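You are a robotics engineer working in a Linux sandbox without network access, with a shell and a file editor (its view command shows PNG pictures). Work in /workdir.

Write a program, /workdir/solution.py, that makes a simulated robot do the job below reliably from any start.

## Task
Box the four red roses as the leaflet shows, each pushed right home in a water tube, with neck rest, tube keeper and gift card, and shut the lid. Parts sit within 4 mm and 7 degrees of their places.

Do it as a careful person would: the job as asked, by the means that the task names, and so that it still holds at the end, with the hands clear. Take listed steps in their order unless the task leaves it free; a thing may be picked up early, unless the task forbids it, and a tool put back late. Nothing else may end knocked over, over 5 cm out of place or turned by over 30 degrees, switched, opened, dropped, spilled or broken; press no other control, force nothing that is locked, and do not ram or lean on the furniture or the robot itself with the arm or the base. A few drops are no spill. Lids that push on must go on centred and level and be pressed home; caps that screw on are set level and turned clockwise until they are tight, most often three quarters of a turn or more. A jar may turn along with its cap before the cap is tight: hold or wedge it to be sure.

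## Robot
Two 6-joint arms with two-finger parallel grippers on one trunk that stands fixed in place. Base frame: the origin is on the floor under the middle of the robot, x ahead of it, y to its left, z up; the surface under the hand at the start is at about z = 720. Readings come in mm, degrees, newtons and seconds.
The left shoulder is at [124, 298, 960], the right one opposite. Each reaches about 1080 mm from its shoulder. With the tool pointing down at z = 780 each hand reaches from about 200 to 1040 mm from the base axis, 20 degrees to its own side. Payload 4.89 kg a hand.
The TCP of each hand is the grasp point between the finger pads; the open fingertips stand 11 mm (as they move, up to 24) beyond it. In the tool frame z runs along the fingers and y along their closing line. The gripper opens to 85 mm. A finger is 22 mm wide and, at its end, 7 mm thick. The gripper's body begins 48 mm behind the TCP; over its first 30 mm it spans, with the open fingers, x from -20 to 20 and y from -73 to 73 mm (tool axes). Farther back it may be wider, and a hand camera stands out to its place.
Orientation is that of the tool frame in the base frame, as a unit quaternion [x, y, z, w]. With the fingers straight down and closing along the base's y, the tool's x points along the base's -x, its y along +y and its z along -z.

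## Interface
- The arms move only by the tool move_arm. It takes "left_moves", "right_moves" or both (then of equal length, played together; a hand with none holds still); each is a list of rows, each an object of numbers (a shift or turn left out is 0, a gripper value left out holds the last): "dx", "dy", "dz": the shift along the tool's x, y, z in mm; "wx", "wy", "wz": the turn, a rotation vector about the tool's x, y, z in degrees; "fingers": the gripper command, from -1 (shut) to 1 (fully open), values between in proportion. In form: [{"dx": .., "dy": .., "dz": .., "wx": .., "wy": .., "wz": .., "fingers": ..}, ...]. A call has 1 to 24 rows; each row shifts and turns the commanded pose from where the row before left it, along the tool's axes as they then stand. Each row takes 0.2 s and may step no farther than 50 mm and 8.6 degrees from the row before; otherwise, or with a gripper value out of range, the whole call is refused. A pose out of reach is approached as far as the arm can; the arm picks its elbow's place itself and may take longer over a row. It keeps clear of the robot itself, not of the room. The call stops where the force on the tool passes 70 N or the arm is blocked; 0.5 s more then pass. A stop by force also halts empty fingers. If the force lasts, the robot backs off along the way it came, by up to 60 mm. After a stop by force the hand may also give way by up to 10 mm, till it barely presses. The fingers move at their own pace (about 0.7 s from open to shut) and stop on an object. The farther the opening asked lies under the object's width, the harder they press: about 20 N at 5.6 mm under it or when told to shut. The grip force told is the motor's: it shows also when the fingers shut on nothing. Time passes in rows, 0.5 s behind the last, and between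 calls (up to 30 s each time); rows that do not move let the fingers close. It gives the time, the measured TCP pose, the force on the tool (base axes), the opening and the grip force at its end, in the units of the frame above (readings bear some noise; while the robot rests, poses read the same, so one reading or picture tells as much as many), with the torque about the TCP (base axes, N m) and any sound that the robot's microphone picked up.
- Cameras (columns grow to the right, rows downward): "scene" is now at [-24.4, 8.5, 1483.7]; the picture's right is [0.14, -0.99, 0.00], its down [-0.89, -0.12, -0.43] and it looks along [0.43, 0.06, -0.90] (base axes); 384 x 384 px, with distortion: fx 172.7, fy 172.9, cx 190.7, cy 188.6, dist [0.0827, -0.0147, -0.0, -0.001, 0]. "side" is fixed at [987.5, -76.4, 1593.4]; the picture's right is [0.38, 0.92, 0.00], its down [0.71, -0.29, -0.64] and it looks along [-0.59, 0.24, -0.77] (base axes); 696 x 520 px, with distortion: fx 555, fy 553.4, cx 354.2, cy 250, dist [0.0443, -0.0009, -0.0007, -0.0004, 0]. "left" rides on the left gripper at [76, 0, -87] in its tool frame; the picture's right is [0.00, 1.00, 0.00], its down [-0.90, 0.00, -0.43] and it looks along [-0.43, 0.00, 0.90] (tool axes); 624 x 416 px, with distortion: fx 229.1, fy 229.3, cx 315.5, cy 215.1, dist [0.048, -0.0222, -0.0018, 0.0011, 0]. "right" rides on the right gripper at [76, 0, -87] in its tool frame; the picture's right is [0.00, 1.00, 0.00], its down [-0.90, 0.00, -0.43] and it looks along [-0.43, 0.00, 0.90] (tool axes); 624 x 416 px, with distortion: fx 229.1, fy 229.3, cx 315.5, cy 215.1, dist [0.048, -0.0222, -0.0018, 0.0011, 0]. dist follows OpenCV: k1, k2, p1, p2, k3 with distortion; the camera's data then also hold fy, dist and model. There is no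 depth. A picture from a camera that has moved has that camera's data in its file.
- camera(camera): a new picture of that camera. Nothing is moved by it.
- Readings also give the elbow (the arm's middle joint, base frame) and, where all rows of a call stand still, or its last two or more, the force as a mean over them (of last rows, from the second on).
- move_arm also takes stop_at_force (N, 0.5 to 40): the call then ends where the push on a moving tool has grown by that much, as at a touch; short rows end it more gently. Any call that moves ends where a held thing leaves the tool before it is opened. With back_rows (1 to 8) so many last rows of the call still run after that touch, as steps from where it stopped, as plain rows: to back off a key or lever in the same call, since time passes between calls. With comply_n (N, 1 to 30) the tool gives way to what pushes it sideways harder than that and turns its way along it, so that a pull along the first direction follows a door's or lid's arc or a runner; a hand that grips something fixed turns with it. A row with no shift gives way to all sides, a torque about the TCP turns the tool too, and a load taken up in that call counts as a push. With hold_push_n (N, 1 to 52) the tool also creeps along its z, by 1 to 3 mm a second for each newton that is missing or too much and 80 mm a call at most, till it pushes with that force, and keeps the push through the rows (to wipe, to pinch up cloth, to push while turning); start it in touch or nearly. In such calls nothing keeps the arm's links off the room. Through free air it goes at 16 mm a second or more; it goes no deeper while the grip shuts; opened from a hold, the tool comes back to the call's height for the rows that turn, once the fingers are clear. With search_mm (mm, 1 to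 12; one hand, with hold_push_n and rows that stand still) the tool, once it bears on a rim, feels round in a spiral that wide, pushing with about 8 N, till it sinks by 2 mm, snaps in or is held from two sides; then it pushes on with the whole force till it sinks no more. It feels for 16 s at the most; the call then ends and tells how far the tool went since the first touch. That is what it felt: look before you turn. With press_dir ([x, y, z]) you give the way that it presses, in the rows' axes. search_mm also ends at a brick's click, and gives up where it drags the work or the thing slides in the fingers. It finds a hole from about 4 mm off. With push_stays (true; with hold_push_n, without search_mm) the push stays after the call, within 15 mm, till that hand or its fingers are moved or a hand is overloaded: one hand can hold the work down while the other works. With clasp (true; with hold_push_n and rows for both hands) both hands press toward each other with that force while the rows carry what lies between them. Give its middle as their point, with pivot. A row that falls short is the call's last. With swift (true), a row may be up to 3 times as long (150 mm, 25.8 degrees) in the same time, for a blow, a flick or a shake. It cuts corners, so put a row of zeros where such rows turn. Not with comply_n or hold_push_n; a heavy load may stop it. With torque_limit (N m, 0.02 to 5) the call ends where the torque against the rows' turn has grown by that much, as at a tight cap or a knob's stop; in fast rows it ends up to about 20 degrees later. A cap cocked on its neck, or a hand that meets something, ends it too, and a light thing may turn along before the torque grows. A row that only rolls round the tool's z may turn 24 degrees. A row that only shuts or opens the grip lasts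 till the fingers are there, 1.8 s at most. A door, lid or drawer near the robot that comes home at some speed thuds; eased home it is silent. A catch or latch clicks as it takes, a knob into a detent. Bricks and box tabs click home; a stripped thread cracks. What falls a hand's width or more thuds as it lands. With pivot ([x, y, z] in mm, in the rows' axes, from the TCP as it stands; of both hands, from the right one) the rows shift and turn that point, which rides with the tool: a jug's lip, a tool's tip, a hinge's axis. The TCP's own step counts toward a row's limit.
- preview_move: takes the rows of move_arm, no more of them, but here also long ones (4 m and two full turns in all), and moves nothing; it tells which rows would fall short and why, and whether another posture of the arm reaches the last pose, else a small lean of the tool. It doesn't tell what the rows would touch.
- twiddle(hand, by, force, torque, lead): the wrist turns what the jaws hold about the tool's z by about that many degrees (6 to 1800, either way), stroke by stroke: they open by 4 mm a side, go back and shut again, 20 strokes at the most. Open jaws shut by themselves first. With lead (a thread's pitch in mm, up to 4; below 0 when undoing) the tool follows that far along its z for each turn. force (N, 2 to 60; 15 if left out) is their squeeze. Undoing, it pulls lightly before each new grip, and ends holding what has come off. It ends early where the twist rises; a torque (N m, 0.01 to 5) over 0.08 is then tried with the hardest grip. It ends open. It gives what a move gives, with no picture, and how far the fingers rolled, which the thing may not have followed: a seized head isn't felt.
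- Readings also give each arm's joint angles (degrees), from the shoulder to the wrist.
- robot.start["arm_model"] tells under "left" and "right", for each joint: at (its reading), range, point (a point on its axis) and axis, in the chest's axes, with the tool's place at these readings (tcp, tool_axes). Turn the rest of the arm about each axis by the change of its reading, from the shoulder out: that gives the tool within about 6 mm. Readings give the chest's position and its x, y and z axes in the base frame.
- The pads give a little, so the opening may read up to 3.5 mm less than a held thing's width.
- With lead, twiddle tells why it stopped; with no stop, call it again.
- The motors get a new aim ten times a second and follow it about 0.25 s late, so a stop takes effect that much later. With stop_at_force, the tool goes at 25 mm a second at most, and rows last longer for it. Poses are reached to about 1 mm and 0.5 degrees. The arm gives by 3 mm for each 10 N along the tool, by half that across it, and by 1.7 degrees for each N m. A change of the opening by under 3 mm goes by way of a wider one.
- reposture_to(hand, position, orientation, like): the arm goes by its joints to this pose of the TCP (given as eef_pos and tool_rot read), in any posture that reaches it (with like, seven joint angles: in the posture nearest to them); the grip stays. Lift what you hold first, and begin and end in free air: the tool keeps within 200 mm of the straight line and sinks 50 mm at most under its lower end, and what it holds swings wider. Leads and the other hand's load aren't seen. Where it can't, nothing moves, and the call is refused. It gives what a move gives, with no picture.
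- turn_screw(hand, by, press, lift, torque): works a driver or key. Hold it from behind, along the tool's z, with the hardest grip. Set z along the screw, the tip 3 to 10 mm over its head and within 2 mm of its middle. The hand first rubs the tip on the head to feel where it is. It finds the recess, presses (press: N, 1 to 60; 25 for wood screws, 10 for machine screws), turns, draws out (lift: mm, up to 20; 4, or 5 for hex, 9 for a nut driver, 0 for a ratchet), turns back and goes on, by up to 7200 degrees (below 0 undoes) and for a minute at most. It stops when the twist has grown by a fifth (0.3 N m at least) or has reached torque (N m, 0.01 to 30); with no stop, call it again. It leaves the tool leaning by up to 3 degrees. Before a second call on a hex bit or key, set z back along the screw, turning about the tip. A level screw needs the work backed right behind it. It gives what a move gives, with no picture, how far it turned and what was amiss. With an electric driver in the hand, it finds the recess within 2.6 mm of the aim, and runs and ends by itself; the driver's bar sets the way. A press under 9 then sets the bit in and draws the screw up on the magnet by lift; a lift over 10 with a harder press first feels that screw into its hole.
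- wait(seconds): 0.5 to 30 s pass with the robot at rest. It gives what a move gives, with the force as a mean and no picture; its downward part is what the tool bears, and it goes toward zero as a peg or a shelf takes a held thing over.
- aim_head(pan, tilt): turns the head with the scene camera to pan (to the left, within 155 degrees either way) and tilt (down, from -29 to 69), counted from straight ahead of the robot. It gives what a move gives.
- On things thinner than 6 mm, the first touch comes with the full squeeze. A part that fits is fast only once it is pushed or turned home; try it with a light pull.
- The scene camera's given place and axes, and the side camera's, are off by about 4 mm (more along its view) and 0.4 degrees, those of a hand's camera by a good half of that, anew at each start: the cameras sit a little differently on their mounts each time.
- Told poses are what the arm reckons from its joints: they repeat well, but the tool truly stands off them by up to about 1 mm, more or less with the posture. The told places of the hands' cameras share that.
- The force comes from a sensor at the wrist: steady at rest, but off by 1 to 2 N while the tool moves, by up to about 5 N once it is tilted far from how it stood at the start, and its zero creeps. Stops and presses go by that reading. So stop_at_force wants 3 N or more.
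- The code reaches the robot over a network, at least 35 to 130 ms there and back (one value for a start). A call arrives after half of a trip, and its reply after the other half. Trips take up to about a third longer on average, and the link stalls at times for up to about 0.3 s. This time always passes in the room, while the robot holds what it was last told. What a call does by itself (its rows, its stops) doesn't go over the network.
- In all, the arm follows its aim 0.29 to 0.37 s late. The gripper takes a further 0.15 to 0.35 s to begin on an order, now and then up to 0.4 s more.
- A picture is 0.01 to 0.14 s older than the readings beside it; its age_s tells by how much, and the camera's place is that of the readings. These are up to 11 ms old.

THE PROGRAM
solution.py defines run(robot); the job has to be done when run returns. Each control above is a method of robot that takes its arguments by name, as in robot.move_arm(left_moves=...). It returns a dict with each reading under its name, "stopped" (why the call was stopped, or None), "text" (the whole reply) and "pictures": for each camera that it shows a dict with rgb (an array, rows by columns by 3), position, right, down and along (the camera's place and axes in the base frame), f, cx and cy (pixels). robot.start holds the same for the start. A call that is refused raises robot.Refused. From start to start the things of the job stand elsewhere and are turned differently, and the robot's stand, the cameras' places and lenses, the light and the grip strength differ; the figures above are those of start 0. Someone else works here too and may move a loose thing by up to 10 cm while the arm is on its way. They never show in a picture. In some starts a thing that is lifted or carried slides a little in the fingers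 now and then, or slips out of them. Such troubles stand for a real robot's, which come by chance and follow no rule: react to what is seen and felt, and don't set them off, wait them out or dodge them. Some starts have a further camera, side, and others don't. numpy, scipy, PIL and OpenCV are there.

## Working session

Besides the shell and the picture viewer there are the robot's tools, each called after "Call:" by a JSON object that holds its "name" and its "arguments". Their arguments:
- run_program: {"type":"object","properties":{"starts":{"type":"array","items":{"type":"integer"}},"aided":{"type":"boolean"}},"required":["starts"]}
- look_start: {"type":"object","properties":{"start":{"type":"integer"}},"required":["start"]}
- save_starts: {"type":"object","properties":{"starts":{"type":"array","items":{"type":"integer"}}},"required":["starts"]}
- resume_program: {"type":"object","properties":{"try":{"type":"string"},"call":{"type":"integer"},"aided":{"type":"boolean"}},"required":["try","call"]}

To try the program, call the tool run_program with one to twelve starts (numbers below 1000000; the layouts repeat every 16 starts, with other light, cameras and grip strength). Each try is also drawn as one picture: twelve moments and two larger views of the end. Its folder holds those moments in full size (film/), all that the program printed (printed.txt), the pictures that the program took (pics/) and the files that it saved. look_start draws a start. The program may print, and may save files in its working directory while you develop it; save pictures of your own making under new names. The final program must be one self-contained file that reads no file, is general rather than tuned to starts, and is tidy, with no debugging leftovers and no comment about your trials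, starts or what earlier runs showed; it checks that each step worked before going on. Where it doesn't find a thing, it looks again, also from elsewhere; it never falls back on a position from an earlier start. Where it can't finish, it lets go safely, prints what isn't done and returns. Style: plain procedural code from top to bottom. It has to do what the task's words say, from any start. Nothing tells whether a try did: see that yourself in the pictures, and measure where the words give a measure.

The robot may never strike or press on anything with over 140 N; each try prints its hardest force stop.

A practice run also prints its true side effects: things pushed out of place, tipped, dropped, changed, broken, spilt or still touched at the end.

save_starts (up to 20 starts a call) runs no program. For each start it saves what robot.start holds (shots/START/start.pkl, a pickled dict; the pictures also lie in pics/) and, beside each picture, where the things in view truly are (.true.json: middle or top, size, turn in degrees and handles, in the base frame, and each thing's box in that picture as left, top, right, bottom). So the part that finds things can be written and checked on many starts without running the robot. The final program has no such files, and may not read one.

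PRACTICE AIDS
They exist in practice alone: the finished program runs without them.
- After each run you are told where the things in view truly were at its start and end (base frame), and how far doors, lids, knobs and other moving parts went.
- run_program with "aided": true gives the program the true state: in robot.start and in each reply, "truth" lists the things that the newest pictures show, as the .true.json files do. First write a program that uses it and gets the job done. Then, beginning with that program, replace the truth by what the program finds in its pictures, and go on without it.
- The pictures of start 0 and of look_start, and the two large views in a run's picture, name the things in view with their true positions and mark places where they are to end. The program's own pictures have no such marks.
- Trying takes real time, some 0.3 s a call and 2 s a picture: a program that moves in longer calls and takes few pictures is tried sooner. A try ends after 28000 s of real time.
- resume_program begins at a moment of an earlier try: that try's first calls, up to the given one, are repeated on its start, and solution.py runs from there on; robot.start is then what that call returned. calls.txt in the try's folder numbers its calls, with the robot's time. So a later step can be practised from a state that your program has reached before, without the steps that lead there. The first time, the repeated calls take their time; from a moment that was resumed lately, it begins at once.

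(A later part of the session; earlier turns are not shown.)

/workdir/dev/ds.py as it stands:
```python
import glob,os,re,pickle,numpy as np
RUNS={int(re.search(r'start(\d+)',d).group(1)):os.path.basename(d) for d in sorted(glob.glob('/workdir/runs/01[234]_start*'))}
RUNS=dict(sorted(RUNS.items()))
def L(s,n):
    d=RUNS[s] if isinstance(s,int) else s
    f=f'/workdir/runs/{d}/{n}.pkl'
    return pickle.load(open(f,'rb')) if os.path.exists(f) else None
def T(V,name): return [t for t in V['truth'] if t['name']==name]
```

```bash
cd /workdir && cat src/f_rose.py src/h_run.py
```

```text
# ---------------------------------------------------------------- roses

ROSE_VIEWS = ((290, -90, 420, 17), (290, -170, 420, 10), (130, -90, 420, 20), (400, -60, 420, 15),
              (-100, -100, 420, 15), (250, -260, 420, 5))
TUBE_VIEWS = ((-230, -50, 330, 15), (-150, -20, 340, 30), (-230, -160, 360, 15), (-320, -60, 340, 15),
              (-200, 20, 380, 5), (-100, -200, 380, 10))


def find_tube(count):
    """Of the count tubes that are left, the one nearest to the robot, with a view of it."""
    best = ([], None)
    for view in look_around(TUBE_VIEWS):
        best = max(best, (find_tubes(view), view), key=lambda found: len(found[0]))
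        if len(best[0]) >= count:
            break
    if not best[0]:
        raise Setback('no water tube is in sight')
    return min(best[0], key=lambda tube: tube[0][0]), best[1]


def find_rose(length, count):
    """Of the count roses that are left, one of this length: one that has fallen, else the farthest from the box."""
    roses = []
    for view in look_around(ROSE_VIEWS):
        roses = max(roses, find_roses(view), key=lambda found: (any(rose['length'] == length for rose in found), len(found)))
        if len(roses) >= count and any(rose['length'] == length for rose in roses):
            break
    before, state['tips'] = state['tips'], [rose['pose'][0] for rose in roses]
    roses = [rose for rose in roses if rose['length'] == length]
    if not roses:
        raise Setback('no such rose is in sight')
    return max(roses, key=lambda rose: (rose['tubed'], all(distance(rose['pose'][0], tip) > 8 for tip in before),
                                        to_local(state['box'], rose['pose'][0])[0]))


def grip_point(pose):
    return to_world(pose, (GRIP_AT, 0, 0))


def way_off_box(pose):
    """How far to its left (below 0: right) a lying rose has to go for the hand to clear the box."""
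    asides = np.arange(-62.0, 63)
    points = to_world(upright(pose), [[(GRIP_AT + x, y, 0) for x in (0, 40, 80)] for y in asides])
    blocked = asides[(np.abs(to_local(state['box'], points)[..., :2]) < BOX_OUTER).all(-1).any(-1)]
    nearest = min(blocked, key=abs, default=62)
    return -np.sign(nearest) * (62 - abs(nearest))


def stem_tool(pose, roll):
    """The tool's pose for taking a lying stem: leaning towards the head, so that the camera sees the cut end."""
    axes = upright(pose)[1] @ rx(roll) @ ry(30) @ DOWN
    return grip_point(pose) - 21 * axes[:, 2], axes


def measure_rose(rose, roll):
    """Looks at a rose from close above and from beside, for its line, its height and its cut end."""
    tool = stem_tool(rose['pose'], roll)
    side = -tool[1][:, 1] * (np.sign(roll) or 1)
    views = [look_from(shifted(tool, 60 * side - 100 * tool[1][:, 2]))]
    move(shifted(tool, -60 * tool[1][:, 2]))
    views.append(look())
    rose, _ = fit_rose(views[1:], rose, [4 * rose['tubed'], 5, 0, 0, 0, 3], (8, 5, 3))
    rose, agreement = fit_rose(views, rose, [4 * rose['tubed'], 5, 8, 0, 3, 3], (10, 6, 4, 2.5))
    flat = lying_rose(rose['pose'][0], heading(rose['pose'][1][:, 0]), rose['length'])
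    rose['flat'] = not rose['tubed'] and grip_point(rose['pose'])[2] < grip_point(flat)[2] + 3
    if rose['flat']:
        rose, _ = fit_rose(views[1:], {**rose, 'pose': flat}, [0, 2, 0, 0, 0, 1], (3, 2))
    end = 0 if rose['tubed'] else lying_cut_end(views[1], rose['pose'])
    if agreement < 0.5 or abs(end) > 25:
        raise Setback('it has moved')
    return {**rose, 'pose': shifted(rose['pose'], end * rose['pose'][1][:, 0])}


def take_rose(rose):
    """Grips a rose between its cut end and its leaves; one that lies against the box is first drawn aside."""
    set_gap(16)
    for last in (False, False, True):
        aside = way_off_box(rose['pose'])
        roll = 0.0 if abs(aside) < 8 else -0.9 * (aside - 5 * np.sign(aside))
        rose = measure_rose(rose, roll)
        tool = stem_tool(rose['pose'], roll)
        move(shifted(tool, -40 * tool[1][:, 2]))
        move(shifted(tool, -8 * tool[1][:, 2]), step=15, touch=6)
        settle(shifted(tool, -8 * tool[1][:, 2]))
        move(shifted(tool, 4 * tool[1][:, 2] * rose['flat']), step=2, touch=3.5)
        if to_local(tool, hand_pose()[0])[2] < -5:
            raise Setback('the fingers met something')
        settle((hand_pose()[0] + 0.5 * UP, tool[1]))
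        grip(2 * STEM_RADIUS, rose['pose'])
        if roll == 0 or last:
            break
        start, shift = hand_pose(), aside * upright(rose['pose'])[1][:, 1]
        move(shifted(start, 2 * UP), shifted(start, shift + 2 * UP), shifted(start, shift), step=8)
        set_gap(16)
        back_away(60)
        rose['pose'] = shifted(rose['pose'], shift)
    # The pads bring the stem into their middle.
    tip, axes = state['held']['right']['grasp']
    stem = unit(axes[:, 0] * (1, 0, 1))
    state['held']['right']['grasp'] = tip * (1, 0, 1), np.c_[stem, (0, 1, 0), np.cross(stem, (0, 1, 0))]
    carry(shifted(hand_pose(), 30 * UP), step=10)
    carry(shifted(hand_pose(), 35 * UP + 20 * rose['pose'][1][:, 0]))
    if not rose['tubed']:
        end = held_cut_end(look(), held_pose())
        if abs(end) > 6:
            raise Setback('it has slid in the fingers')
        state['held']['right']['grasp'] = compose(state['held']['right']['grasp'], (np.array([end, 0, 0]), np.eye(3)))
    point = grip_point(held_pose())
    carry(rose_at(np.r_[point[:2], TABLE + 180], heading(held_pose()[1][:, 0]), 4),
          rose_at((max(point[0], 330), point[1], TABLE + 230), 0, 40), rose_at(waypoint(), 0, 50))
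    return rose


def rose_at(point, yaw, rise, roll=0.0):
    """The tool's pose that has the held rose's grip point there, its head towards yaw and raised by rise."""
    axes = rz(yaw) @ ry(-rise) @ rx(roll)
    return holding_at((point - GRIP_AT * axes[:, 0], axes))


def waypoint():
    """A point before the open lid, where a held rose has room to swing."""
    return np.array([max(state['box'][0][0] - 40, 390), state['box'][0][1] - 20, TABLE + 230])


def push_into_tube(tube, tube_view):
    """Stands the held rose over a tube, pushes it in until it snaps home, and lifts both out."""
    def above(mouth, height, aside=(0, 0)):
        return rose_at(mouth + rz(yaw) @ (*aside, GRIP_AT + height), yaw, 90)

    def check_grip(view):
        if abs(held_cut_end(view, held_pose())) > 1.6:
            raise Setback('it has slid in the fingers')

    mouth = np.r_[tube[0][:2], RACKED_MOUTH]
    for yaw in (30, 45, 60, 75, 90):
        way = [rose_at(waypoint() + (0, 60, 0), yaw, 80), above(mouth, 44)]
        if reachable(*way, above(mouth, -80)):
            break
    else:
        raise Setback('the tube is out of reach')
    carry(*way)
    move(above(mouth, 14))
    view = look()
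    check_grip(view)
    tube, _ = fit_shape([view, tube_view], TUBE, tube, [5, 5, 8, 0, 0, 0], (12, 8, 5, 3), keep=tube_top)
    mouth = to_world(tube, (TUBE_MOUTH, 0, 0))
    mouth[2] = min(RACKED_MOUTH, LOOSE_MOUTH, key=lambda z: abs(z - mouth[2]))
    tube, agreement = fit_shape([view], TUBE, standing_tube(mouth), [5, 5, 0, 0, 0, 0], keep=tube_top)
    if agreement < 0.3:
        raise Setback('the tube has moved')
    mouth = to_world(tube, (TUBE_MOUTH, 0, 0))
    state['snapped'] = False
    for aside in ((0, 0), (2.5, 0), (-2.5, 0), (0, 2.5), (0, -2.5)):
        move(above(mouth, 10, aside))
        settle(above(mouth, 10, aside))
        if move(above(mouth, -12, aside), step=4, touch=4):
            break
        move(above(mouth, 14, aside), step=10)
        check_grip(look())
    else:
        raise Setback('the stem does not go into the tube')
    for _ in range(2):
        if move(above(mouth, -56), step=5, touch=4):
            break
    for force in (10, 14):
        if not state['snapped']:
            move(above(mouth, -72), step=2, touch=force)
    move(above(mouth, -20), step=10)
    move(above(mouth, 44), step=20)
    if not state['snapped']:
        raise Setback('the stem did not snap home')
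    move(way[0], rose_at(waypoint(), 0, 50))
    del state['held']['right']['trail'][-len(way):]


def lane_pose(lane):
    return compose(state['box'], (np.array([-164.5, LANES[lane], 30.5]), np.eye(3)))


def tube_offset(lane, view):
    """How far (u, v) the tube in a lane lies off its place; infinite where there is none."""
    place = lane_pose(lane)
    pose, agreement = fit_shape([view], TUBE, place, [5, 3, 0, 0, 0, 2], axes=place[1])
    return to_local(place, to_world(pose, (26, 0, 0)))[:2] - (26, 0) if agreement > 0.4 else np.full(2, np.inf)


def lay_rose(lane):
    """Lays the held rose in its lane, going by how its tube now sits in the hand."""
    def above(height):
        return rose_at(grip_point(lane_pose(lane)) + height * UP, yaw, 0, (20, 0, 0, -12)[lane])

    yaw = heading(state['box'][1][:, 0])
    carry(rose_at((state['box'][0][0] - 10, grip_point(lane_pose(lane))[1], TABLE + 200), yaw, 35), above(100))
    for _ in range(4):
        view = hover_over_box(lambda: above(50))
        pose = held_pose()
        seen, agreement = fit_edges(lambda trial: [outline_edges(view, TUBE, trial, None)],
                                    lambda change: moved_at_grip(pose, change), [5, 1, 2, 0, 6, 1], (12, 8, 5, 3))
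        if agreement < 0.45:
            raise Setback('its tube is not on it')
        along = to_local(pose, grip_point(seen))[0] - GRIP_AT
        droop = np.degrees(np.arcsin(-(seen[1][:, 0] @ pose[1][:, 2])))
        held = state['held']['right']
        held['grasp'] = moved_at_grip(held['grasp'], np.array([along, 0, 0, 0, droop * (abs(droop) > 2.5), 0]))
        move(above(35), step=10)
        settle(above(35))
        move(above(-4), step=4, touch=3.5)
        if hand_pose()[0][2] > above(7)[0][2]:
            continue
        laid = hand_pose()
        set_gap(13)
        back_away(30)
        move(shifted(hand_pose(), (-10, 0, 70)), step=15)
        if (np.abs(tube_offset(lane, look())) < (4.5, 6)).all():
            return
        move(shifted(laid, -30 * laid[1][:, 2]), step=15)
        move(laid, step=5, touch=4)
        grip(2 * STEM_RADIUS, hand_pose())
        state['held']['right'] = held
    raise Setback('it does not settle in its lane')


def box_rose(lane):
    left = len(LANES) - lane
    rose = find_rose(ROSE_LENGTHS[lane], left)
    tube = None if rose['tubed'] else find_tube(left)
    take_rose(rose)
    if tube:
        push_into_tube(*tube)
    lay_rose(lane)


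# ---------------------------------------------------------------- lid

def at_lid_tab(angle, gap):
    """The tool's pose that has the lid's tab between the open fingers, with the lid open by that angle."""
    edge = np.array([0, BOX_OUTER[1], BOX_RIM]) + rx(-angle) @ (0, -185, 0)
    fingers = rx(-np.clip(angle, 58, 100))
    return compose(state['box'], (edge + fingers @ (0, 11 - FINGERTIP, gap / 2), fingers @ rx(-90)))


def shut_lid():
    """Leads the lid down by its tab, which rests on the lower finger."""
    view = inspect(KEEPER['place'][0][0])
    if not all((np.abs(tube_offset(lane, view)) < 5).all() for lane in range(len(LANES))):
        raise Setback('a tube is out of its place')
    tool = at_lid_tab(111, 14)
    set_gap(30)
    move(raised(hand_pose(), TABLE + 330), (state['box'][0] + 340 * UP, DOWN), (state['box'][0] + 340 * UP, tool[1]),
         shifted(tool, -70 * tool[1][:, 2]), shifted(tool, -40 * tool[1][:, 2]))
    box_stays(look())
    if not move(at_lid_tab(111, 14), step=8, touch=4):
        raise Setback('the fingers met something')
    set_gap(14)
    move(*(at_lid_tab(angle, 14) for angle in (100, 90, 75)), step=10, touch=6)
    play([{**row, 'fingers': 36 / 42.5 - 1} for row in rows_along([at_lid_tab(65, 36)], 'right', 10, 8)], 'right')
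    move(*(at_lid_tab(angle, 36) for angle in (55, 45, 35, 25, 15)), step=8, touch=6)
    move(*(at_lid_tab(angle, 36) for angle in (8, 3, 0, -3)), step=1.5, touch=6)
    clear = shifted(hand_pose(), -12 * state['box'][1][:, 1])
    move(clear, shifted(clear, 90 * UP), step=10)
    shut = compose(state['box'], (np.array([0, -92.5, 65.5]), np.eye(3)))
    tab, agreement = fit_shape([look()], LID_TAB, shut, [3, 0, 10, 0, 0, 0], (10, 6, 3), shut[1])
    if agreement < 0.35 or tab[0][2] > shut[0][2] + 8:
        raise Setback('the lid is not shut')


# ---------------------------------------------------------------- the job

def let_go():
    """Puts back what the hands hold and lifts them clear."""
    for hand in ('right', 'left'):
        try:
            if hand in state['held']:
                put_back(hand)
            move(raised(hand_pose(hand), TABLE + 200), step=25, hand=hand)
        except (Setback, state['robot'].Refused) as trouble:
            print(f'The {hand} hand could not be cleared: {trouble}.')


def clear_hands():
    for hand in ('left', 'right'):
        set_gap(85, hand)
        move(raised((hand_pose(hand)[0], DOWN), TABLE + 380), hand=hand)
    move(*LEFT_ASIDE, hand='left')
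    state['left_out'] = False


def attempt(name, step, *arguments):
    """Does a step, beginning it again after a setback; returns whether it got done."""
    for go in range(GOES):
        try:
            state['again'] = go
            if state['left_out']:
                clear_hands()
            if state['box_moved']:
                find_box()
            step(*arguments)
            return True
        except (Setback, state['robot'].Refused) as trouble:
            print(f'{name}: {trouble}.')
            let_go()
    return False


def run(robot):
    state.update(robot=robot, reply=robot.start, mount={}, white={}, held={}, homes={}, done=[], tips=[],
                 left_out=True, calibrated=False, box_moved=False, snapped=False)
    steps = [('finding the box', find_box), ('gift card', box_part, CARD), ('neck rest', box_part, NECK_REST)]
    steps += [(f'rose {lane + 1}', box_rose, lane) for lane in range(len(LANES))]
    steps += [('tube keeper', box_part, KEEPER), ('lid', shut_lid)]
    while steps and attempt(*steps[0]):
        state['done'].append(steps.pop(0)[0])
    let_go()
    print('Not done: ' + ', '.join(step[0] for step in steps) if steps else 'The roses are boxed and the lid is shut.')
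```

```bash
cd /workdir && cat src/b_box.py src/c_parts.py; cat dev/wrap.py dev/drop2.py dev/lib.py
```

```text
# ---------------------------------------------------------------- seeing the box

def through_opening(eye, points):
    """Whether points inside the box are in sight over its rim (all in the box's frame)."""
    share = (BOX_RIM - points[..., 2]) / (eye[..., 2] - points[..., 2])
    crossing = points + (eye - points) * share[..., None]
    return (np.abs(crossing[..., :2]) < np.subtract(BOX_INNER, 1)).all(-1)


def joined(edges):
    return [np.concatenate([np.broadcast_to(edge[k], np.shape(edge[0])) for edge in edges]) for k in range(3)]


def box_edges(view, box):
    """The dark walls' edges against the light floor, and the rim's against the warm table."""
    eye = to_local(box, camera_of(view)[0])
    floors, rims = [], []
    for axis, side in ((0, 1), (0, -1), (1, 1), (1, -1)):
        out, along = side * np.eye(3)[axis], np.eye(3)[1 - axis]
        run = np.arange(-BOX_INNER[1 - axis] + 4, BOX_INNER[1 - axis] - 3, 4.0)[:, None] * along
        floor = run + out * BOX_INNER[axis] + UP * BOX_FLOOR
        bare = (floor[:, 0] > 24) | ((np.abs(floor[:, 0] + 42) < 44) & (floor[:, 1] > 0))
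        floors.append((floor[bare & through_opening(eye, floor)], along, -out))
        rim = run + out * BOX_OUTER[axis] + UP * BOX_RIM
        rims.append((rim[np.full(len(rim), eye @ out < BOX_OUTER[axis] - 1 and out[1] < 1)], along, out))
    return [(view, 'bright', False, *joined(floors)), (view, 'warm', False, *joined(rims))]


def pad_edges(view):
    """The outline of the finger pads, at an opening of about 20 mm."""
    edges = []
    for side in (1, -1):
        corner = np.array([-9.8, side * (view['gap'] / 2 - 0.1), 21.9])
        edges += [(corner + np.linspace((2, 0, 0), (18, 0, 0), 7), (1, 0, 0), (0, -side, 1)),
                  (corner + np.linspace((0, 0, -3), (0, 0, -18), 7), (0, 0, 1), (-1, -side, 0)),
                  (corner + np.linspace((19.6, side * 1.5, 0), (19.6, side * 5, 0), 12), (0, 1, 0), (0, 0, 1))]
    return [(view, 'bright', True, *joined(edges))]


def fit_box(views, box, slack=10.0, reaches=(7, 4, 2.5)):
    return fit_edges(lambda pose: [edges for view in views for edges in box_edges(view, pose)],
                     lambda change: moved(box, change), [slack, slack, 0, 0, 0, slack / 2], reaches)


def fit_mount(views, box):
    """Finds how the camera sits on its hand, along with the box, from views with the hand turned apart."""
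    hand = views[0]['hand']
    mount = state['mount'][hand]

    def pose_of(change):
        state['mount'][hand] = moved(mount, change[6:])
        return moved(box, change[:6])

    return fit_edges(lambda pose: [edges for view in views for edges in box_edges(view, pose) + pad_edges(view)],
                     pose_of, [20, 20, 0, 0, 0, 10, 8, 8, 8, 1, 1, 1], (14, 9, 5, 3, 2))


def search_box(view, xs, ys, yaws):
    """The pose among those given where a light floor within dark walls best explains the picture."""
    level = np.log(np.clip(cv2.GaussianBlur(cue(view, 'bright'), (0, 0), 1.5), 0.03, 0.5))
    us, vs = np.arange(-160, 170, 25.0), np.arange(-60, 61, 30.0)
    walls = [(u, side * BOX_INNER[1], z) for u in us for side in (1, -1) for z in (15, 55)]
    walls += [(side * BOX_INNER[0], v, z) for v in vs for side in (1, -1) for z in (15, 35, 55)]
    floor = [(u, v, BOX_FLOOR) for u in np.r_[us, 170] for v in (-72, -34, 0, 34, 72)]
    points = np.array(walls + floor)
    dark = np.arange(len(points)) < len(walls)
    shifts = np.array([(x, y, 0) for x in xs for y in ys], float)
    best = (-np.inf, None)
    for yaw in yaws:
        box = on_table(0, 0, yaw)
        world = to_world(box, points) + shifts[:, None]
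        eyes = to_local(box, camera_of(view)[0] - shifts)[:, None]
        seen = in_sight(view, world) & (dark | through_opening(eyes, points))
        value = sample(level, project(view, world), order=0)
        light, shade = (((value * kind).sum(1) + 15 * doubt) / (kind.sum(1) + 15)
                        for kind, doubt in ((seen & ~dark, -3.5), (seen & dark, -0.7)))
        score = light - shade
        if score.max() > best[0]:
            best = (score.max(), on_table(*shifts[score.argmax(), :2], yaw))
    return best[1]


def balance_white(view, box):
    """Takes the box's light floor as white."""
    pixels = project(view, to_world(box, [(u, v, BOX_FLOOR) for u in range(30, 150, 10) for v in range(-40, 50, 10)]))
    state['white'][view['hand']] = np.median([sample(view['light'][..., k], pixels) for k in range(3)], 1)


# ---------------------------------------------------------------- seeing the parts

def make_shape(colour, pieces):
    """A shape of one colour from convex pieces: points on its edges, with the two faces at each."""
    points, along, faces, hulls = [], [], [], []
    for corners in pieces:
        hull = ConvexHull(corners)
        hulls.append(hull.equations)
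        for face, others in enumerate(hull.neighbors):
            for k, other in enumerate(others):
                normals = hull.equations[[face, other], :3]
                if other > face and normals[0] @ normals[1] < 0.9999:
                    a, b = hull.points[np.delete(hull.simplices[face], k)]
                    count = int(max(distance(a, b) / 3, min(distance(a, b), 4), 1))
                    points += [a + (b - a) * (n + 0.5) / count for n in range(count)]
                    along += [unit(b - a)] * count
                    faces += [normals] * count
    return {'colour': colour, 'points': np.array(points), 'along': np.array(along), 'faces': np.array(faces),
            'hulls': hulls}


def slab(outline, thickness):
    return [(x, y, z) for x, z in outline for y in (-thickness / 2, thickness / 2)]


def bar(left, right, bottom, top, thickness=6.0):
    return slab([(x, z) for x in (left, right) for z in (bottom, top)], thickness)


def rod(*rings):
    """A round piece along x, from rings (x, radius)."""
    return [(x, r * np.cos(a), r * np.sin(a)) for x, r in rings for a in np.arange(20) * np.pi / 10]


def teeth():
    """The stretches between the lanes, each with whether a lane bounds it on the left and right."""
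    ends = [-80.0, *sorted(LANES), 80.0]
    return [(a, b, a > -80, b < 80) for a, b in zip(ends, ends[1:])]


# A flat part's frame has its origin in its middle, x along it and z up; a card's print faces y.
CARD = {'name': 'gift card', 'length': 80.0, 'thickness': 2.0, 'height': 54.0, 'lean': 9.0,
        'place': (np.array([-42.7, -78.7, 31.2]), rz(0)), 'depth': 9.0, 'gap': 24.0, 'nearest': 205.0, 'shown': 29.0,
        'spans': ((0, -4), (0, 8), (0, -14), (2, -29), (2, 29)), 'press_at': 0.0, 'holder': (31, 17, 8),
        **make_shape('white', [bar(-40, 40, -27, 27, 2.0)])}
NECK_REST = {'name': 'neck rest', 'length': 160.0, 'thickness': 6.0, 'height': 38.0, 'lean': 0.0,
             'place': (np.array([11.8, 0.0, 23.2]), rz(-90)), 'depth': 16.0, 'gap': 18.0, 'nearest': 212.0, 'shown': 16.0,
             'spans': ((2, -34), (2, 34), (2, -69), (2, 69)), 'press_at': -4.0, 'holder': (57, 17, 9),
             **make_shape('yellow', [bar(-80, 80, -19, 4.5)] + [
                 slab([corner for z, inset in ((3, 3.6), (9, 3.6), (19, 10))
                       for corner in ((a + inset * left, z), (b - inset * right, z))], 6.0)
                 for a, b, left, right in teeth()])}
KEEPER = {'name': 'tube keeper', 'length': 160.0, 'thickness': 6.0, 'height': 54.0, 'lean': 0.0,
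          'place': (np.array([-145.0, 0.0, 31.2]), rz(-90)), 'depth': 16.0, 'gap': 18.0, 'nearest': 212.0, 'shown': 16.0,
          'spans': ((2, -34), (2, 34), (2, -69), (2, 69)), 'press_at': 14.0, 'holder': (57, 17, 9),
          **make_shape('red', [bar(-80, 80, 9.5, 27)] + [
              bar(a + 9 * left, b - 9 * right, -27, 11) for a, b, left, right in teeth()])}
FLAT_PARTS = (CARD, NECK_REST, KEEPER)
LID_TAB = make_shape('red', [bar(-15, 15, -1.5, 1.5, 17.0)])
# A rose's frame has its origin at the cut end and x towards the head; a tube's is that of the rose it holds.
STEM = make_shape('stem', [rod((0, STEM_RADIUS), (215, STEM_RADIUS))])
TUBE = make_shape('tube', [rod((TUBE_MOUTH - 13, 10.6), (TUBE_MOUTH - 1.2, 10.6), (TUBE_MOUTH, 9.4)),
                           rod((TUBE_END, 2), (TUBE_END + 2.5, 6), (TUBE_END + 8, 8.4), (TUBE_MOUTH - 12, 8.4))])


def outline_edges(view, shape, pose, keep):
    """The shape's silhouette in a view; keep(points) picks the stretches to use."""
    points, faces = shape['points'], shape['faces']
    eye = to_local(pose, camera_of(view)[0])
    sight = unit(points - eye)
    facing = np.einsum('ij,ikj->ik', sight, faces) < 0
    use = (facing[:, 0] != facing[:, 1]) & (True if keep is None else keep(points))
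    points, along, sight = points[use], shape['along'][use], sight[use]
    outward = unit(np.cross(along, sight))
    outward *= np.sign((outward * faces[use].sum(1)).sum(1))[:, None]
    way = points + outward * 0.004 * distance(points, eye)[:, None] - eye
    clear = np.full(len(points), True)
    for planes in shape['hulls']:
        rate = way @ planes[:, :3].T
        crossing = -(planes[:, :3] @ eye + planes[:, 3]) / (rate + 1e-12)
        clear &= np.where(rate < 0, crossing, -np.inf).max(1) > np.where(rate > 0, crossing, np.inf).min(1)
    return view, shape['colour'], False, points[clear], along[clear], outward[clear]


def fit_shape(views, shape, pose, slack, reaches=(8, 5, 3), axes=np.eye(3), keep=None):
    return fit_edges(lambda trial: [outline_edges(view, shape, trial, keep) for view in views],
                     lambda change: moved(pose, change, axes), slack, reaches)


def better(*results):
    """Of results (pose, agreement), the one that agrees best."""
    return max(results, key=lambda result: result[1])


def patches(view, colour, z, least, inside=False):
    """Patches of a colour on the work table, laid out at the height z, as (points, area), largest first."""
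    count, labels = cv2.connectedComponents((cue(view, colour) > 0.5).astype(np.uint8))
    found = []
    for label in np.flatnonzero(np.bincount(labels.ravel())[1:] > 12) + 1:
        points = at_height(view, np.argwhere(labels == label)[:, ::-1], z)
        middle = points.mean(0)
        u, v, _ = to_local(state['box'], middle)
        area = cv2.contourArea(cv2.convexHull(points[:, :2].astype(np.float32)))
        in_box = abs(u) < BOX_OUTER[0] and abs(v) < BOX_OUTER[1]
        if middle[0] > 140 and abs(u) < 520 and v < 170 and least < area < 30000 and (inside or not in_box):
            found.append((points, area))
    return sorted(found, key=lambda patch: -patch[1])


def long_axis(points):
    """Heading of a patch's long side, pointing to the robot's right."""
    way = np.linalg.eigh(np.cov(points[:, :2].T))[1][:, 1]
    return heading(way * -np.sign(way[1]))


def above_holder(part):
    """Picks the edges of a standing part that its holder leaves bare."""
    return lambda points: (points[:, 2] > 16 - part['height'] / 2) | (np.abs(points[:, 0]) > part['length'] * 0.4)


def patch_length(points):
    return np.ptp(points @ rz(long_axis(points))[:, 0])


def marks(view, part, z):
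    """Patches that may belong to a flat part, the likeliest first. The card is known by its print."""
    colour, length = ('ink', 58) if part is CARD else (part['colour'], part['length'])
    found = [points for points, _ in patches(view, colour, z, 250, inside=True)
             if 0.4 < patch_length(points) / length < 1.6]
    return sorted(found, key=lambda points: abs(patch_length(points) - length))


def find_standing(view, part):
    """A flat part that stands in its holder, as (pose, agreement)."""
    z = TABLE + 6 + part['height'] / 2
    slack, reaches = ([6, 6, 0, 0, 0, 10], (6, 4, 2.5)) if part is CARD else ([20, 20, 0, 0, 0, 20], (10, 6, 4, 2.5))
    best = (None, 0.0)
    for points in marks(view, part, z + 3)[:6]:
        for yaw in long_axis(points) + np.array([0, -12, 12]):
            guess = (np.r_[points[:, :2].mean(0), z], rz(yaw) @ rx(part['lean']))
            best = better(best, fit_shape([view], part, guess, slack, reaches, keep=above_holder(part)))
            if best[1] > 0.8:
                return best
    return best


def crossing(rays):
    """The point nearest to rays (eye, point on the ray)."""
    across = [np.eye(3) - np.outer(unit(point - eye), unit(point - eye)) for eye, point in rays]
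    return np.linalg.lstsq(sum(across), sum(a @ eye for a, (eye, _) in zip(across, rays)), rcond=None)[0]


def print_height(view, pose):
    """How far above the card's middle its print lies; it belongs in the upper half."""
    xs, zs = np.meshgrid(np.arange(-28.0, 29), np.arange(-16.0, 17))
    pixels = project(view, to_world(pose, np.stack([xs, 0 * xs, zs], -1)))
    redness = np.log((sample(view['light'][..., 0], pixels) + 0.01) / (sample(view['light'][..., 1], pixels) + 0.01))
    ink = np.maximum(redness - np.median(redness) - 0.05, 0)
    return (ink * zs).sum() / (ink.sum() + 1)


def fit_fallen(views, part, near):
    """A flat part in any attitude near a point, from several views, as (pose, agreement)."""
    rays, yaws = [], []
    for view in views:
        for points in [points for points in marks(view, part, near[2]) if distance(points.mean(0), near) < 70][:1]:
            rays.append((camera_of(view)[0], points.mean(0)))
            yaws.append((len(points), long_axis(points)))
    if not rays:
        return None, 0.0
    middle = crossing(rays) if len(rays) > 1 else rays[0][1]
    middle[2] = np.clip(middle[2], TABLE, TABLE + 90)
    guesses = [(middle, rz(max(yaws)[1]) @ ry(pitch) @ rx(roll))
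               for pitch in (0, -18, 18) for roll in range(-90, 90 if part is CARD else 270, 30)]
    rough = [fit_shape(views, part, guess, [12, 12, 12, 15, 12, 10], (14, 8, 5), guess[1]) for guess in guesses]
    pose, agreement = better(*(fit_shape(views, part, pose, [5, 5, 5, 8, 5, 5], (8, 5, 3), pose[1])
                               for pose, _ in sorted(rough, key=lambda result: -result[1])[:4]))
    if part is CARD and sum(print_height(view, pose) for view in views) < 0:
        pose = pose[0], pose[1] @ rx(180)
    return pose, agreement


def fit_rose(views, rose, slack, reaches=(6, 4, 2.5)):
    """Fits a rose's leafless stretches, or its tube, along its own axes and about its grip point."""
    def bare(points):
        start = TUBE_MOUTH + 2 if rose['tubed'] else -1
        return ((points[:, 0] > start) & (points[:, 0] < 96)) | ((points[:, 0] > 165) & (points[:, 0] < 212))

    def edges_of(pose):
        shapes = [(STEM, bare), (TUBE, None)][:1 + rose['tubed']]
        return [outline_edges(view, shape, pose, keep) for view in views for shape, keep in shapes]

    pose, agreement = fit_edges(edges_of, lambda change: moved_at_grip(rose['pose'], change), slack, reaches)
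    return {**rose, 'pose': pose}, agreement


def moved_at_grip(pose, change):
    grip = (np.array([GRIP_AT, 0, 0]), np.eye(3))
    return compose(moved(compose(pose, grip), change, pose[1]), inverse(grip))


def lying_rose(tip, yaw, length):
    return np.r_[tip[:2], TABLE + 3], rz(yaw) @ ry(-np.degrees(20 / (length - HEAD_INSET)))


def along_stem(view, pose, xs, ys):
    """The light at the places xs along a stem, averaged over the places ys across it."""
    pixels = project(view, to_world(pose, [[(x, y, 0) for y in ys] for x in xs]))
    return np.stack([sample(view['light'][..., k], pixels).mean(1) for k in range(3)], -1)


def lying_cut_end(view, pose):
    """The x at which a lying stem stops being greener than what is beside it."""
    xs = np.arange(30, -30, -0.25)
    stem, beside = (np.log(cv2.GaussianBlur(along_stem(view, pose, xs, ys), (1, 13), 2) + 0.001)
                    for ys in ((-1.5, 0, 1.5), (-8, -7, -6, 6, 7, 8)))
    return xs[np.cumsum(np.clip((stem - beside) @ (-1, 1, 0) / 0.45, 0, 1) - 0.5).argmax()]


def held_cut_end(view, pose):
    """The x of the first marked change of colour outwards along a held stem."""
    xs = np.arange(9, -15, -0.25)
    level = np.log(along_stem(view, pose, xs, (-1.2, 0, 1.2)) + 0.004)
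    change = np.r_[distance(level[12:], level[:-12]), 9]
    first = np.argmax(change > 0.45)
    return xs[first + change[first:first + 12].argmax() + 6]


def find_roses(view):
    """Roses on the table, each as {'pose', 'length', 'tubed'}: red heads with a stem that leads away."""
    green = cv2.dilate(np.maximum(cue(view, 'stem'), cue(view, 'tube')), np.ones((2, 2)))
    green = green - cv2.medianBlur((green * 255).astype(np.uint8), 31) / 255
    ways = np.array([rz(yaw)[:, 0] for yaw in np.arange(-180, 180, 0.5)])
    asides = np.arange(-8, 9, 2.0)[:, None, None] * np.cross(UP, ways)
    reach = np.arange(40, 300, 4.0)
    roses = []
    for points, area in patches(view, 'red', TABLE + HEAD_RADIUS, 700):
        count = max(1, round(area / 2400))
        flat = points[:, :2].astype(np.float32)
        for head in cv2.kmeans(flat, count, None, (cv2.TERM_CRITERIA_MAX_ITER, 20, 0), 3, cv2.KMEANS_PP_CENTERS)[2]:
            lines = (np.r_[head, TABLE + HEAD_RADIUS] + asides[:, :, None] - ways[:, None] * reach[:, None]
                     - UP * np.minimum(reach / 13.5, 20)[:, None])
            value = sample(green, project(view, lines), order=0)
            score = value[..., reach < 235].mean(-1)
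            best = np.unravel_index(score.argmax(), score.shape)
            beyond = (reach > 258) & in_sight(view, lines[best])
            if score[best] < 0.3 or beyond.sum() < 4:
                continue
            length = LONG if value[best][beyond].mean() > 0.25 else SHORT
            tip = lines[best][0] - ways[best[1]] * (length - HEAD_INSET - reach[0])
            pose = lying_rose(tip, heading(ways[best[1]]), length)
            beside = to_world(pose, [(x, y, 6) for x in range(5, 60, 5) for y in (-5, 5)])
            tubed = bool(sample(cue(view, 'tube'), project(view, beside)).mean() > 0.3)
            rose, agreement = fit_rose([view], {'pose': pose, 'length': length, 'tubed': tubed}, [6, 10, 0, 0, 0, 3])
            if agreement > 0.4 and all(distance(rose['pose'][0], other['pose'][0]) > 15 for other in roses):
                roses.append(rose)
    return roses


def standing_tube(mouth):
    return np.asarray(mouth, float) - UP * TUBE_MOUTH, ry(-90)


def tube_top(points):
    return points[:, 0] > TUBE_MOUTH - 40


def find_tubes(view):
    """Poses of the upright tubes in a view from above."""
    tubes, eye = [], camera_of(view)[0]
    for points, _ in patches(view, 'tube', RACKED_MOUTH - 2, 200):
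        away = unit(points.mean(0) - eye)[:2] @ (points - eye)[:, :2].T
        for mouth in (points[away > away.max() - 21].mean(0), points.mean(0)):
            pose, agreement = fit_shape([view], TUBE, standing_tube(mouth), [10, 10, 0, 0, 0, 0], (6, 4, 2.5),
                                        keep=tube_top)
            if agreement > 0.5 and all(distance(pose[0], other[0]) > 15 for other in tubes):
                tubes.append(pose)
                break
    return tubes


# ================================================================ DEV ONLY
import sys as _sys, pickle as _pk, time as _time, builtins as _b, traceback as _tb
_OUT = open('out.txt', 'w'); _N = [0]; _LOG = []
def _log(*a):
    _OUT.write('%6.1f ' % state['reply']['clock'] + ' '.join(str(x) for x in a) + '\n'); _OUT.flush()
def print(*a):
    _log('>>>', *a); _b.print('%.0f' % state['reply']['clock'], *a)
def _who(n=2):
    names = [f.name for f in _tb.extract_stack()[:-n]]
    names = names[len(names) - names[::-1].index('attempt'):] if 'attempt' in names else names[-3:]
    return '/'.join(x for x in names if x[0] not in '_<' and x not in ('look_from', 'look_around', 'fit_shape', 'travel', 'carry', 'box_part', 'box_rose'))
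def _r(x): return ' '.join('%.1f' % a for a in np.ravel(x))
def _bx(p): return _r(to_local(state['box'], p)) if 'box' in state else _r(p)
_look, _fit, _move, _call, _attempt, _grip = look, fit_edges, move, call, attempt, grip
def look(hand='right'):
    r = call('wait', seconds=0.5); c = state['robot'].camera(camera=hand); _N[0] += 1; v = make_view(c['pictures'][hand], r, hand)
    _LOG.append(('camera',) + _LOG[-1][1:5] + (c.get('truth'), None))
    pic = dict(c['pictures'][hand]); pic['rgb'] = cv2.imencode('.png', pic['rgb'])[1]
    _pk.dump(dict(pic=pic, truth=c.get('truth'), h=hand, r={k: x for k, x in r.items() if k not in ('pictures', 'truth')},
                  state={k: x for k, x in state.items() if k not in ('robot', 'reply')}), open('v%03d.pkl' % _N[0], 'wb'))
    _log('LOOK', _N[0], _who(), 'call', len(_LOG)); return v
def fit_edges(edges_of, pose_of, slack, reaches):
    p0 = pose_of(np.zeros(len(slack))); p, q = _fit(edges_of, pose_of, slack, reaches)
    if (q > 0.3 or 'find_' not in _who()) and 'fit_fallen' not in _who(): _log('  fit', _who(), 'q=%.2f' % q, 'd', _r(to_local(p0, p[0])), 'a %.1f' % angle_between(p0[1], p[1]), '@', _r(p[0]))
    return p, q
def move(*poses, **kw):
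    try:
        ok = _move(*poses, **kw)
    except Setback:
        _log('  MOVE FAILED', _who(), _r(poses[-1][0]), 'at', _r(hand_pose(kw.get('hand', 'right'))[0]), state['reply']['stopped'], [l for l in state['reply']['text'].split('\n') if 'reach' in l]); raise
    if not ok: _log('  touch', _who(), 'left', _r(poses[-1][0] - hand_pose(kw.get('hand', 'right'))[0]), '' if 'as much as' in state['reply']['stopped'] else state['reply']['stopped'])
    return ok
def call(control, **kw):
    r = _call(control, **kw)
    _LOG.append((control, r['clock'], _who(), hand_pose(), r['right_finger_gap'], r.get('truth'), r['stopped']))
    for l in r['text'].split('\n'):
        if 'heard' in l: _log('  ', l, _who())
    return r
def attempt(name, *a):
    _log('=====', name); return _attempt(name, *a)
for _n in ('held_cut_end', 'lying_cut_end', 'tube_offset'):
    def _w(*a, _f=globals()[_n], _n=_n):
        x = _f(*a); _log('  ', _n, _r(x)); return x
    globals()[_n] = _w
_ff = fit_fallen
def fit_fallen(views, part, near):
    p, q = _ff(views, part, near); t = [x for x in (_LOG[-1][5] or []) if x['name'] == part['name']]
    _log('  FALLEN', len(views), 'q=%.2f' % q, *(('box', _bx(p[0]), 'tilt %.0f' % np.degrees(np.arccos(p[1][2, 2])), 'yaw %.0f' % heading(p[1][:, 0])) if p else ()),
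         *(('| err', _r(p[0] - t[0]['centre']), 'tilt', t[0]['tilt']) if t and p else ())); return p, q
for _n in ('drag', 'hand_over', 'pinch_free'):
    def _w(*a, _f=globals()[_n], _n=_n):
        _log('  ->', _n); return _f(*a)
    globals()[_n] = _w
def reachable(*poses, hand='right'):
    text = state['robot'].preview_move(**{hand + '_moves': rows_along(poses, hand, 1e4, 360)}); ok = 'every row is in reach' in text
    if not ok and 'look_around' not in [f.name for f in _tb.extract_stack()]: _log('  unreachable', _who(), len(poses), str(text)[:260].replace('\n', ' '))
    return ok
_run = run
def run(robot):
    try: _run(robot)
    except Exception: _OUT.write(_tb.format_exc()); _OUT.flush(); raise
    finally: _pk.dump(_LOG, open('log.pkl', 'wb'))

# ---- drop survey
import random as _rnd
_play = play; _D = {'n': None}
def play(rows, hand, **kw):
    if hand in state['held'] and _D['n'] is not None and 'carry' in [f.name for f in _tb.extract_stack()]:
        if _D['n'] < len(rows):
            rows[_D['n']]['fingers'] = (state['held'][hand]['width'] + 4) / 42.5 - 1; _log('DROP at row', _D['n'], 'from', _r(hand_pose(hand)[0])); _D['n'] = None
            call('move_arm', **{hand + '_moves': rows[:24]}); set_gap(16, hand); raise Setback('it slipped out of the fingers')
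        _D['n'] -= len(rows)
    return _play(rows, hand, **kw)
def run(robot):
    state.update(robot=robot, reply=robot.start, mount={}, white={}, held={}, homes={}, done=[], tips=[], left_out=True, calibrated=False, box_moved=False, snapped=False, again=False)
    _rnd.seed(int(robot.start['pictures']['scene']['rgb'].sum()))
    attempt('box', find_box)
    try:
        for part in (CARD, NECK_REST, KEEPER):
            _D['n'] = _rnd.randrange(2, 11)
            if not attempt(part['name'], box_part, part): break
            state['done'].append(part['name'])
    except Exception: _OUT.write(_tb.format_exc()); _OUT.flush()
    _pk.dump(_LOG, open('log.pkl', 'wb'))
GOES = 3
import sys,glob,time
from ds import *
_src=''.join(open(f).read() for f in sorted(glob.glob('/workdir/src/[a-z]_*.py')))
exec(compile(_src,'/workdir/src/all.py','exec'),globals());open('/workdir/src/all.py','w').write(_src)
np.set_printoptions(precision=2,suppress=True,linewidth=170)
def VW(s,n):
    V=L(s,n)
    if V is None:return None
    v=make_view(V['pic'],V['r'],V['h']);v['truth']=V['truth'];v['rgb']=V['pic']['rgb'];v['name']=f'{s} {n}';return v
def R1(x): return " ".join("%.1f"%a for a in np.ravel(x))
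def save(n,im): cv2.imwrite('/workdir/pics/'+n+'.png',im)
def canvas(v,sc=2,img=None):
    im=np.clip(255*(v['rgb'][:,:,::-1]/255*1.3)**0.8,0,255).astype(np.uint8) if img is None else np.repeat(np.clip(img*255,0,255).astype(np.uint8)[...,None],3,2)
    return cv2.resize(im,None,fx=sc,fy=sc,interpolation=cv2.INTER_CUBIC)
def dots(im,px,col=(0,255,0),sc=2,r=1):
    for p in np.reshape(px,(-1,2)):
        if np.abs(p).max()<3000: cv2.circle(im,tuple(np.round(((p+.5)*sc-.5)*16).astype(int).tolist()),int(r*16),col,-1,cv2.LINE_AA,4)
    return im
def grid(ims,cols,out='a',labels=None,flip=True):
    ims=[np.ascontiguousarray(i[::-1,::-1] if flip else i) for i in ims]
    for i,l in zip(ims,labels or []): cv2.putText(i,str(l),(3,14),0,.5,(0,255,255),1)
    while len(ims)%cols:ims.append(ims[0]*0)
    save(out,np.vstack([np.hstack(ims[i:i+cols]) for i in range(0,len(ims),cols)]))
def setup(s):
    c=pickle.load(open('/workdir/dev/cal.pkl','rb'))[s]
    state['mount']['right']=c['mount'];state['white']['right']=c['white'];state['box']=c['box'];return c['box']
state.update(mount={},white={})
def tpose(t): return np.array(t['centre']),rz(t['yaw'])
def err(pose,t):
    d=pose[0]-t['centre'];return np.r_[d@rz(t['yaw']),(heading(pose[1][:,0])-t['yaw']+90)%180-90]
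S15=[0,1,3,4,5,7,8,9,10,13,14,22]
def show(v,shape,pose,keep=None,sc=2,im=None):
    im=canvas(v,sc) if im is None else im;e=outline_edges(v,shape,pose,keep);W=to_world(pose,e[3]);f,px,_=find_edges(v,e[1],W,e[4]@pose[1].T,e[5]@pose[1].T,4);f&=in_sight(v,W)
    dots(im,project(v,W),(255,0,255),sc,.8);dots(im,px[f],(255,255,0),sc,.8);return im
def ortho(v,pose,xr,yr,sc=5,ax=(0,2),off=0,gain=1.3):
    xs=np.arange(xr[0],xr[1],1/sc);ys=np.arange(yr[1],yr[0],-1/sc);P=np.full((len(ys),len(xs),3),float(off));P[...,ax[0]]=xs[None];P[...,ax[1]]=ys[:,None]
    uv=project(v,to_world(pose,P)).astype(np.float32);im=cv2.remap(np.clip(255*(v['rgb'][:,:,::-1]/255*gain)**0.8,0,255).astype(np.uint8),uv[...,0],uv[...,1],cv2.INTER_CUBIC);ov=im.copy()
    for x in range(int(np.ceil(xr[0]/10))*10,int(xr[1]),10): X=int((x-xr[0])*sc);cv2.line(ov,(X,0),(X,9999),(255,200,0),1);cv2.putText(im,str(x),(X-10,12),0,0.4,(0,255,255),1)
    for y in range(int(np.ceil(yr[0]/10))*10,int(yr[1]),10): Y=int((yr[1]-y)*sc);cv2.line(ov,(0,Y),(9999,Y),(255,200,0),1);cv2.putText(im,str(y),(0,Y+4),0,0.4,(0,255,255),1)
    return cv2.addWeighted(im,.7,ov,.3,0)
def V(run,n):
    d=pickle.load(open(f'/workdir/runs/{run}/v{n:03d}.pkl','rb'));d['pic']['rgb']=cv2.imdecode(d['pic']['rgb'],1)
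    state.update(d['state']);state['reply']=d['r'];v=make_view(d['pic'],d['r'],d['h']);v['truth']=d['truth'];v['rgb']=d['pic']['rgb'];v['name']=f'{run} {n}';return v
def LOGS(run): return pickle.load(open(f'/workdir/runs/{run}/log.pkl','rb'))
def sheet(run,ns,cols=3,sc=1): grid([canvas(V(run,n),sc) for n in ns],cols,labels=ns)
def LOOKS(run,key): return [int(l.split()[2]) for l in open(f'/workdir/runs/{run}/out.txt') if ' LOOK ' in l and key in l]
def RS(pat): return sorted((os.path.basename(d) for d in glob.glob('/workdir/runs/'+pat)),key=lambda d:(d[:3],int(d.split('start')[1])))
```

```bash
cd /workdir && grep -v '  fit ' runs/023_start13/out.txt | cut -c1-190 | head -70; cat dev/ed.py
```

```text
   0.0 ===== box
   9.8 LOOK 1 find_box call 7
  17.4 LOOK 2 find_box call 11
  22.4 LOOK 3 find_box call 14
  27.4 LOOK 4 find_box call 17
  27.4 ===== gift card
  36.2 LOOK 5 take_part/find_part call 22
  42.6 LOOK 6 take_part/pinch_standing call 26
  49.8 DROP at row 0 from 256.4 -170.0 879.1
  52.9   MOVE FAILED pocket_card 341.9 7.1 880.0 at 342.2 7.1 880.4 None []
  52.9 >>> gift card: it slipped out of the fingers.
  65.4 LOOK 7 seat/inspect call 41
  73.7 LOOK 8 take_fallen/find_anywhere call 46
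  79.2 LOOK 9 take_fallen/find_anywhere/survey call 50
  79.2   FALLEN 1 q=0.00
  83.3 LOOK 10 take_fallen/find_anywhere/survey call 54
  87.0 LOOK 11 take_fallen/find_anywhere/survey call 57
  90.4 LOOK 12 take_fallen/find_anywhere/survey call 60
  90.4   FALLEN 3 q=0.00
  94.7 LOOK 13 take_fallen/find_anywhere call 63
  99.2 LOOK 14 take_fallen/find_anywhere/survey call 67
 102.5 LOOK 15 take_fallen/find_anywhere/survey call 70
 105.9 LOOK 16 take_fallen/find_anywhere/survey call 73
 109.9 LOOK 17 take_fallen/find_anywhere/survey call 76
 109.9   FALLEN 4 q=0.97 box 102.7 -137.6 12.5 tilt 67 yaw -47 | err -0.8 -0.5 1.5 tilt 67
 109.9   -> drag
 129.9   touch take_fallen/drag left 0.5 0.1 -12.4 
 142.0 LOOK 18 take_fallen/survey call 86
 145.4 LOOK 19 take_fallen/survey call 89
 148.5 LOOK 20 take_fallen/survey call 92
 151.6 LOOK 21 take_fallen/survey call 95
 151.6   FALLEN 4 q=0.96 box 93.9 -136.1 11.6 tilt 69 yaw -49 | err -0.7 -0.6 1.6 tilt 70
 151.6   -> drag
 170.5   touch take_fallen/drag left -0.3 -0.1 -12.6 
 182.0 LOOK 22 take_fallen/survey call 105
 185.4 LOOK 23 take_fallen/survey call 108
 188.6 LOOK 24 take_fallen/survey call 111
 191.8 LOOK 25 take_fallen/survey call 114
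 191.8   FALLEN 4 q=0.96 box 93.6 -136.5 11.6 tilt 69 yaw -49 | err -1.2 -0.4 1.6 tilt 70
 191.8   -> drag
 209.9   touch take_fallen/drag left -0.8 -0.2 -12.5 
 221.5 LOOK 26 take_fallen/survey call 124
 224.8 LOOK 27 take_fallen/survey call 127
 227.9 LOOK 28 take_fallen/survey call 130
 231.1 LOOK 29 take_fallen/survey call 133
 231.1   FALLEN 4 q=0.97 box 93.0 -136.4 11.4 tilt 69 yaw -49 | err -1.1 -0.7 1.4 tilt 71
 231.1   -> drag
 248.0   touch take_fallen/drag left 0.2 -0.0 -12.5 
 259.5 LOOK 30 take_fallen/survey call 143
 262.8 LOOK 31 take_fallen/survey call 146
 266.1 LOOK 32 take_fallen/survey call 149
 269.3 LOOK 33 take_fallen/survey call 152
 269.3   FALLEN 4 q=0.97 box 92.6 -136.9 11.3 tilt 70 yaw -49 | err -1.6 -0.4 1.3 tilt 71
 269.3 >>> gift card: it cannot be gripped as it lies.
 286.1 LOOK 34 seat/inspect call 159
 294.4 LOOK 35 take_fallen/find_anywhere call 164
 298.9 LOOK 36 take_fallen/find_anywhere/survey call 168
 302.3 LOOK 37 take_fallen/find_anywhere/survey call 171
 305.6 LOOK 38 take_fallen/find_anywhere/survey call 174
 308.8 LOOK 39 take_fallen/find_anywhere/survey call 177
 308.8   FALLEN 4 q=0.97 box 92.5 -136.5 11.2 tilt 70 yaw -49 | err -1.2 -0.3 1.2 tilt 71
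 308.8   -> drag
 326.3   touch take_fallen/drag left -0.4 0.1 -12.6 
 337.8 LOOK 40 take_fallen/survey call 187
 341.2 LOOK 41 take_fallen/survey call 190
 344.3 LOOK 42 take_fallen/survey call 193
 347.4 LOOK 43 take_fallen/survey call 196
 347.4   FALLEN 4 q=0.97 box 92.0 -136.9 11.0 tilt 70 yaw -49 | err -0.7 -0.7 1.0 tilt 71
 347.4   -> drag
 365.4   touch take_fallen/drag left -0.9 -0.1 -12.4 
def sub(f,a,b):
    f='/workdir/src/'+f if '/' not in f else '/workdir/'+f
    s=open(f).read();assert s.count(a)==1,(f,a,s.count(a));open(f,'w').write(s.replace(a,b))
def between(f,a,b,new):
    f='/workdir/src/'+f;s=open(f).read();i=s.index(a);j=s.index(b,i) if b else len(s);open(f,'w').write(s[:i]+new+s[j:])
```

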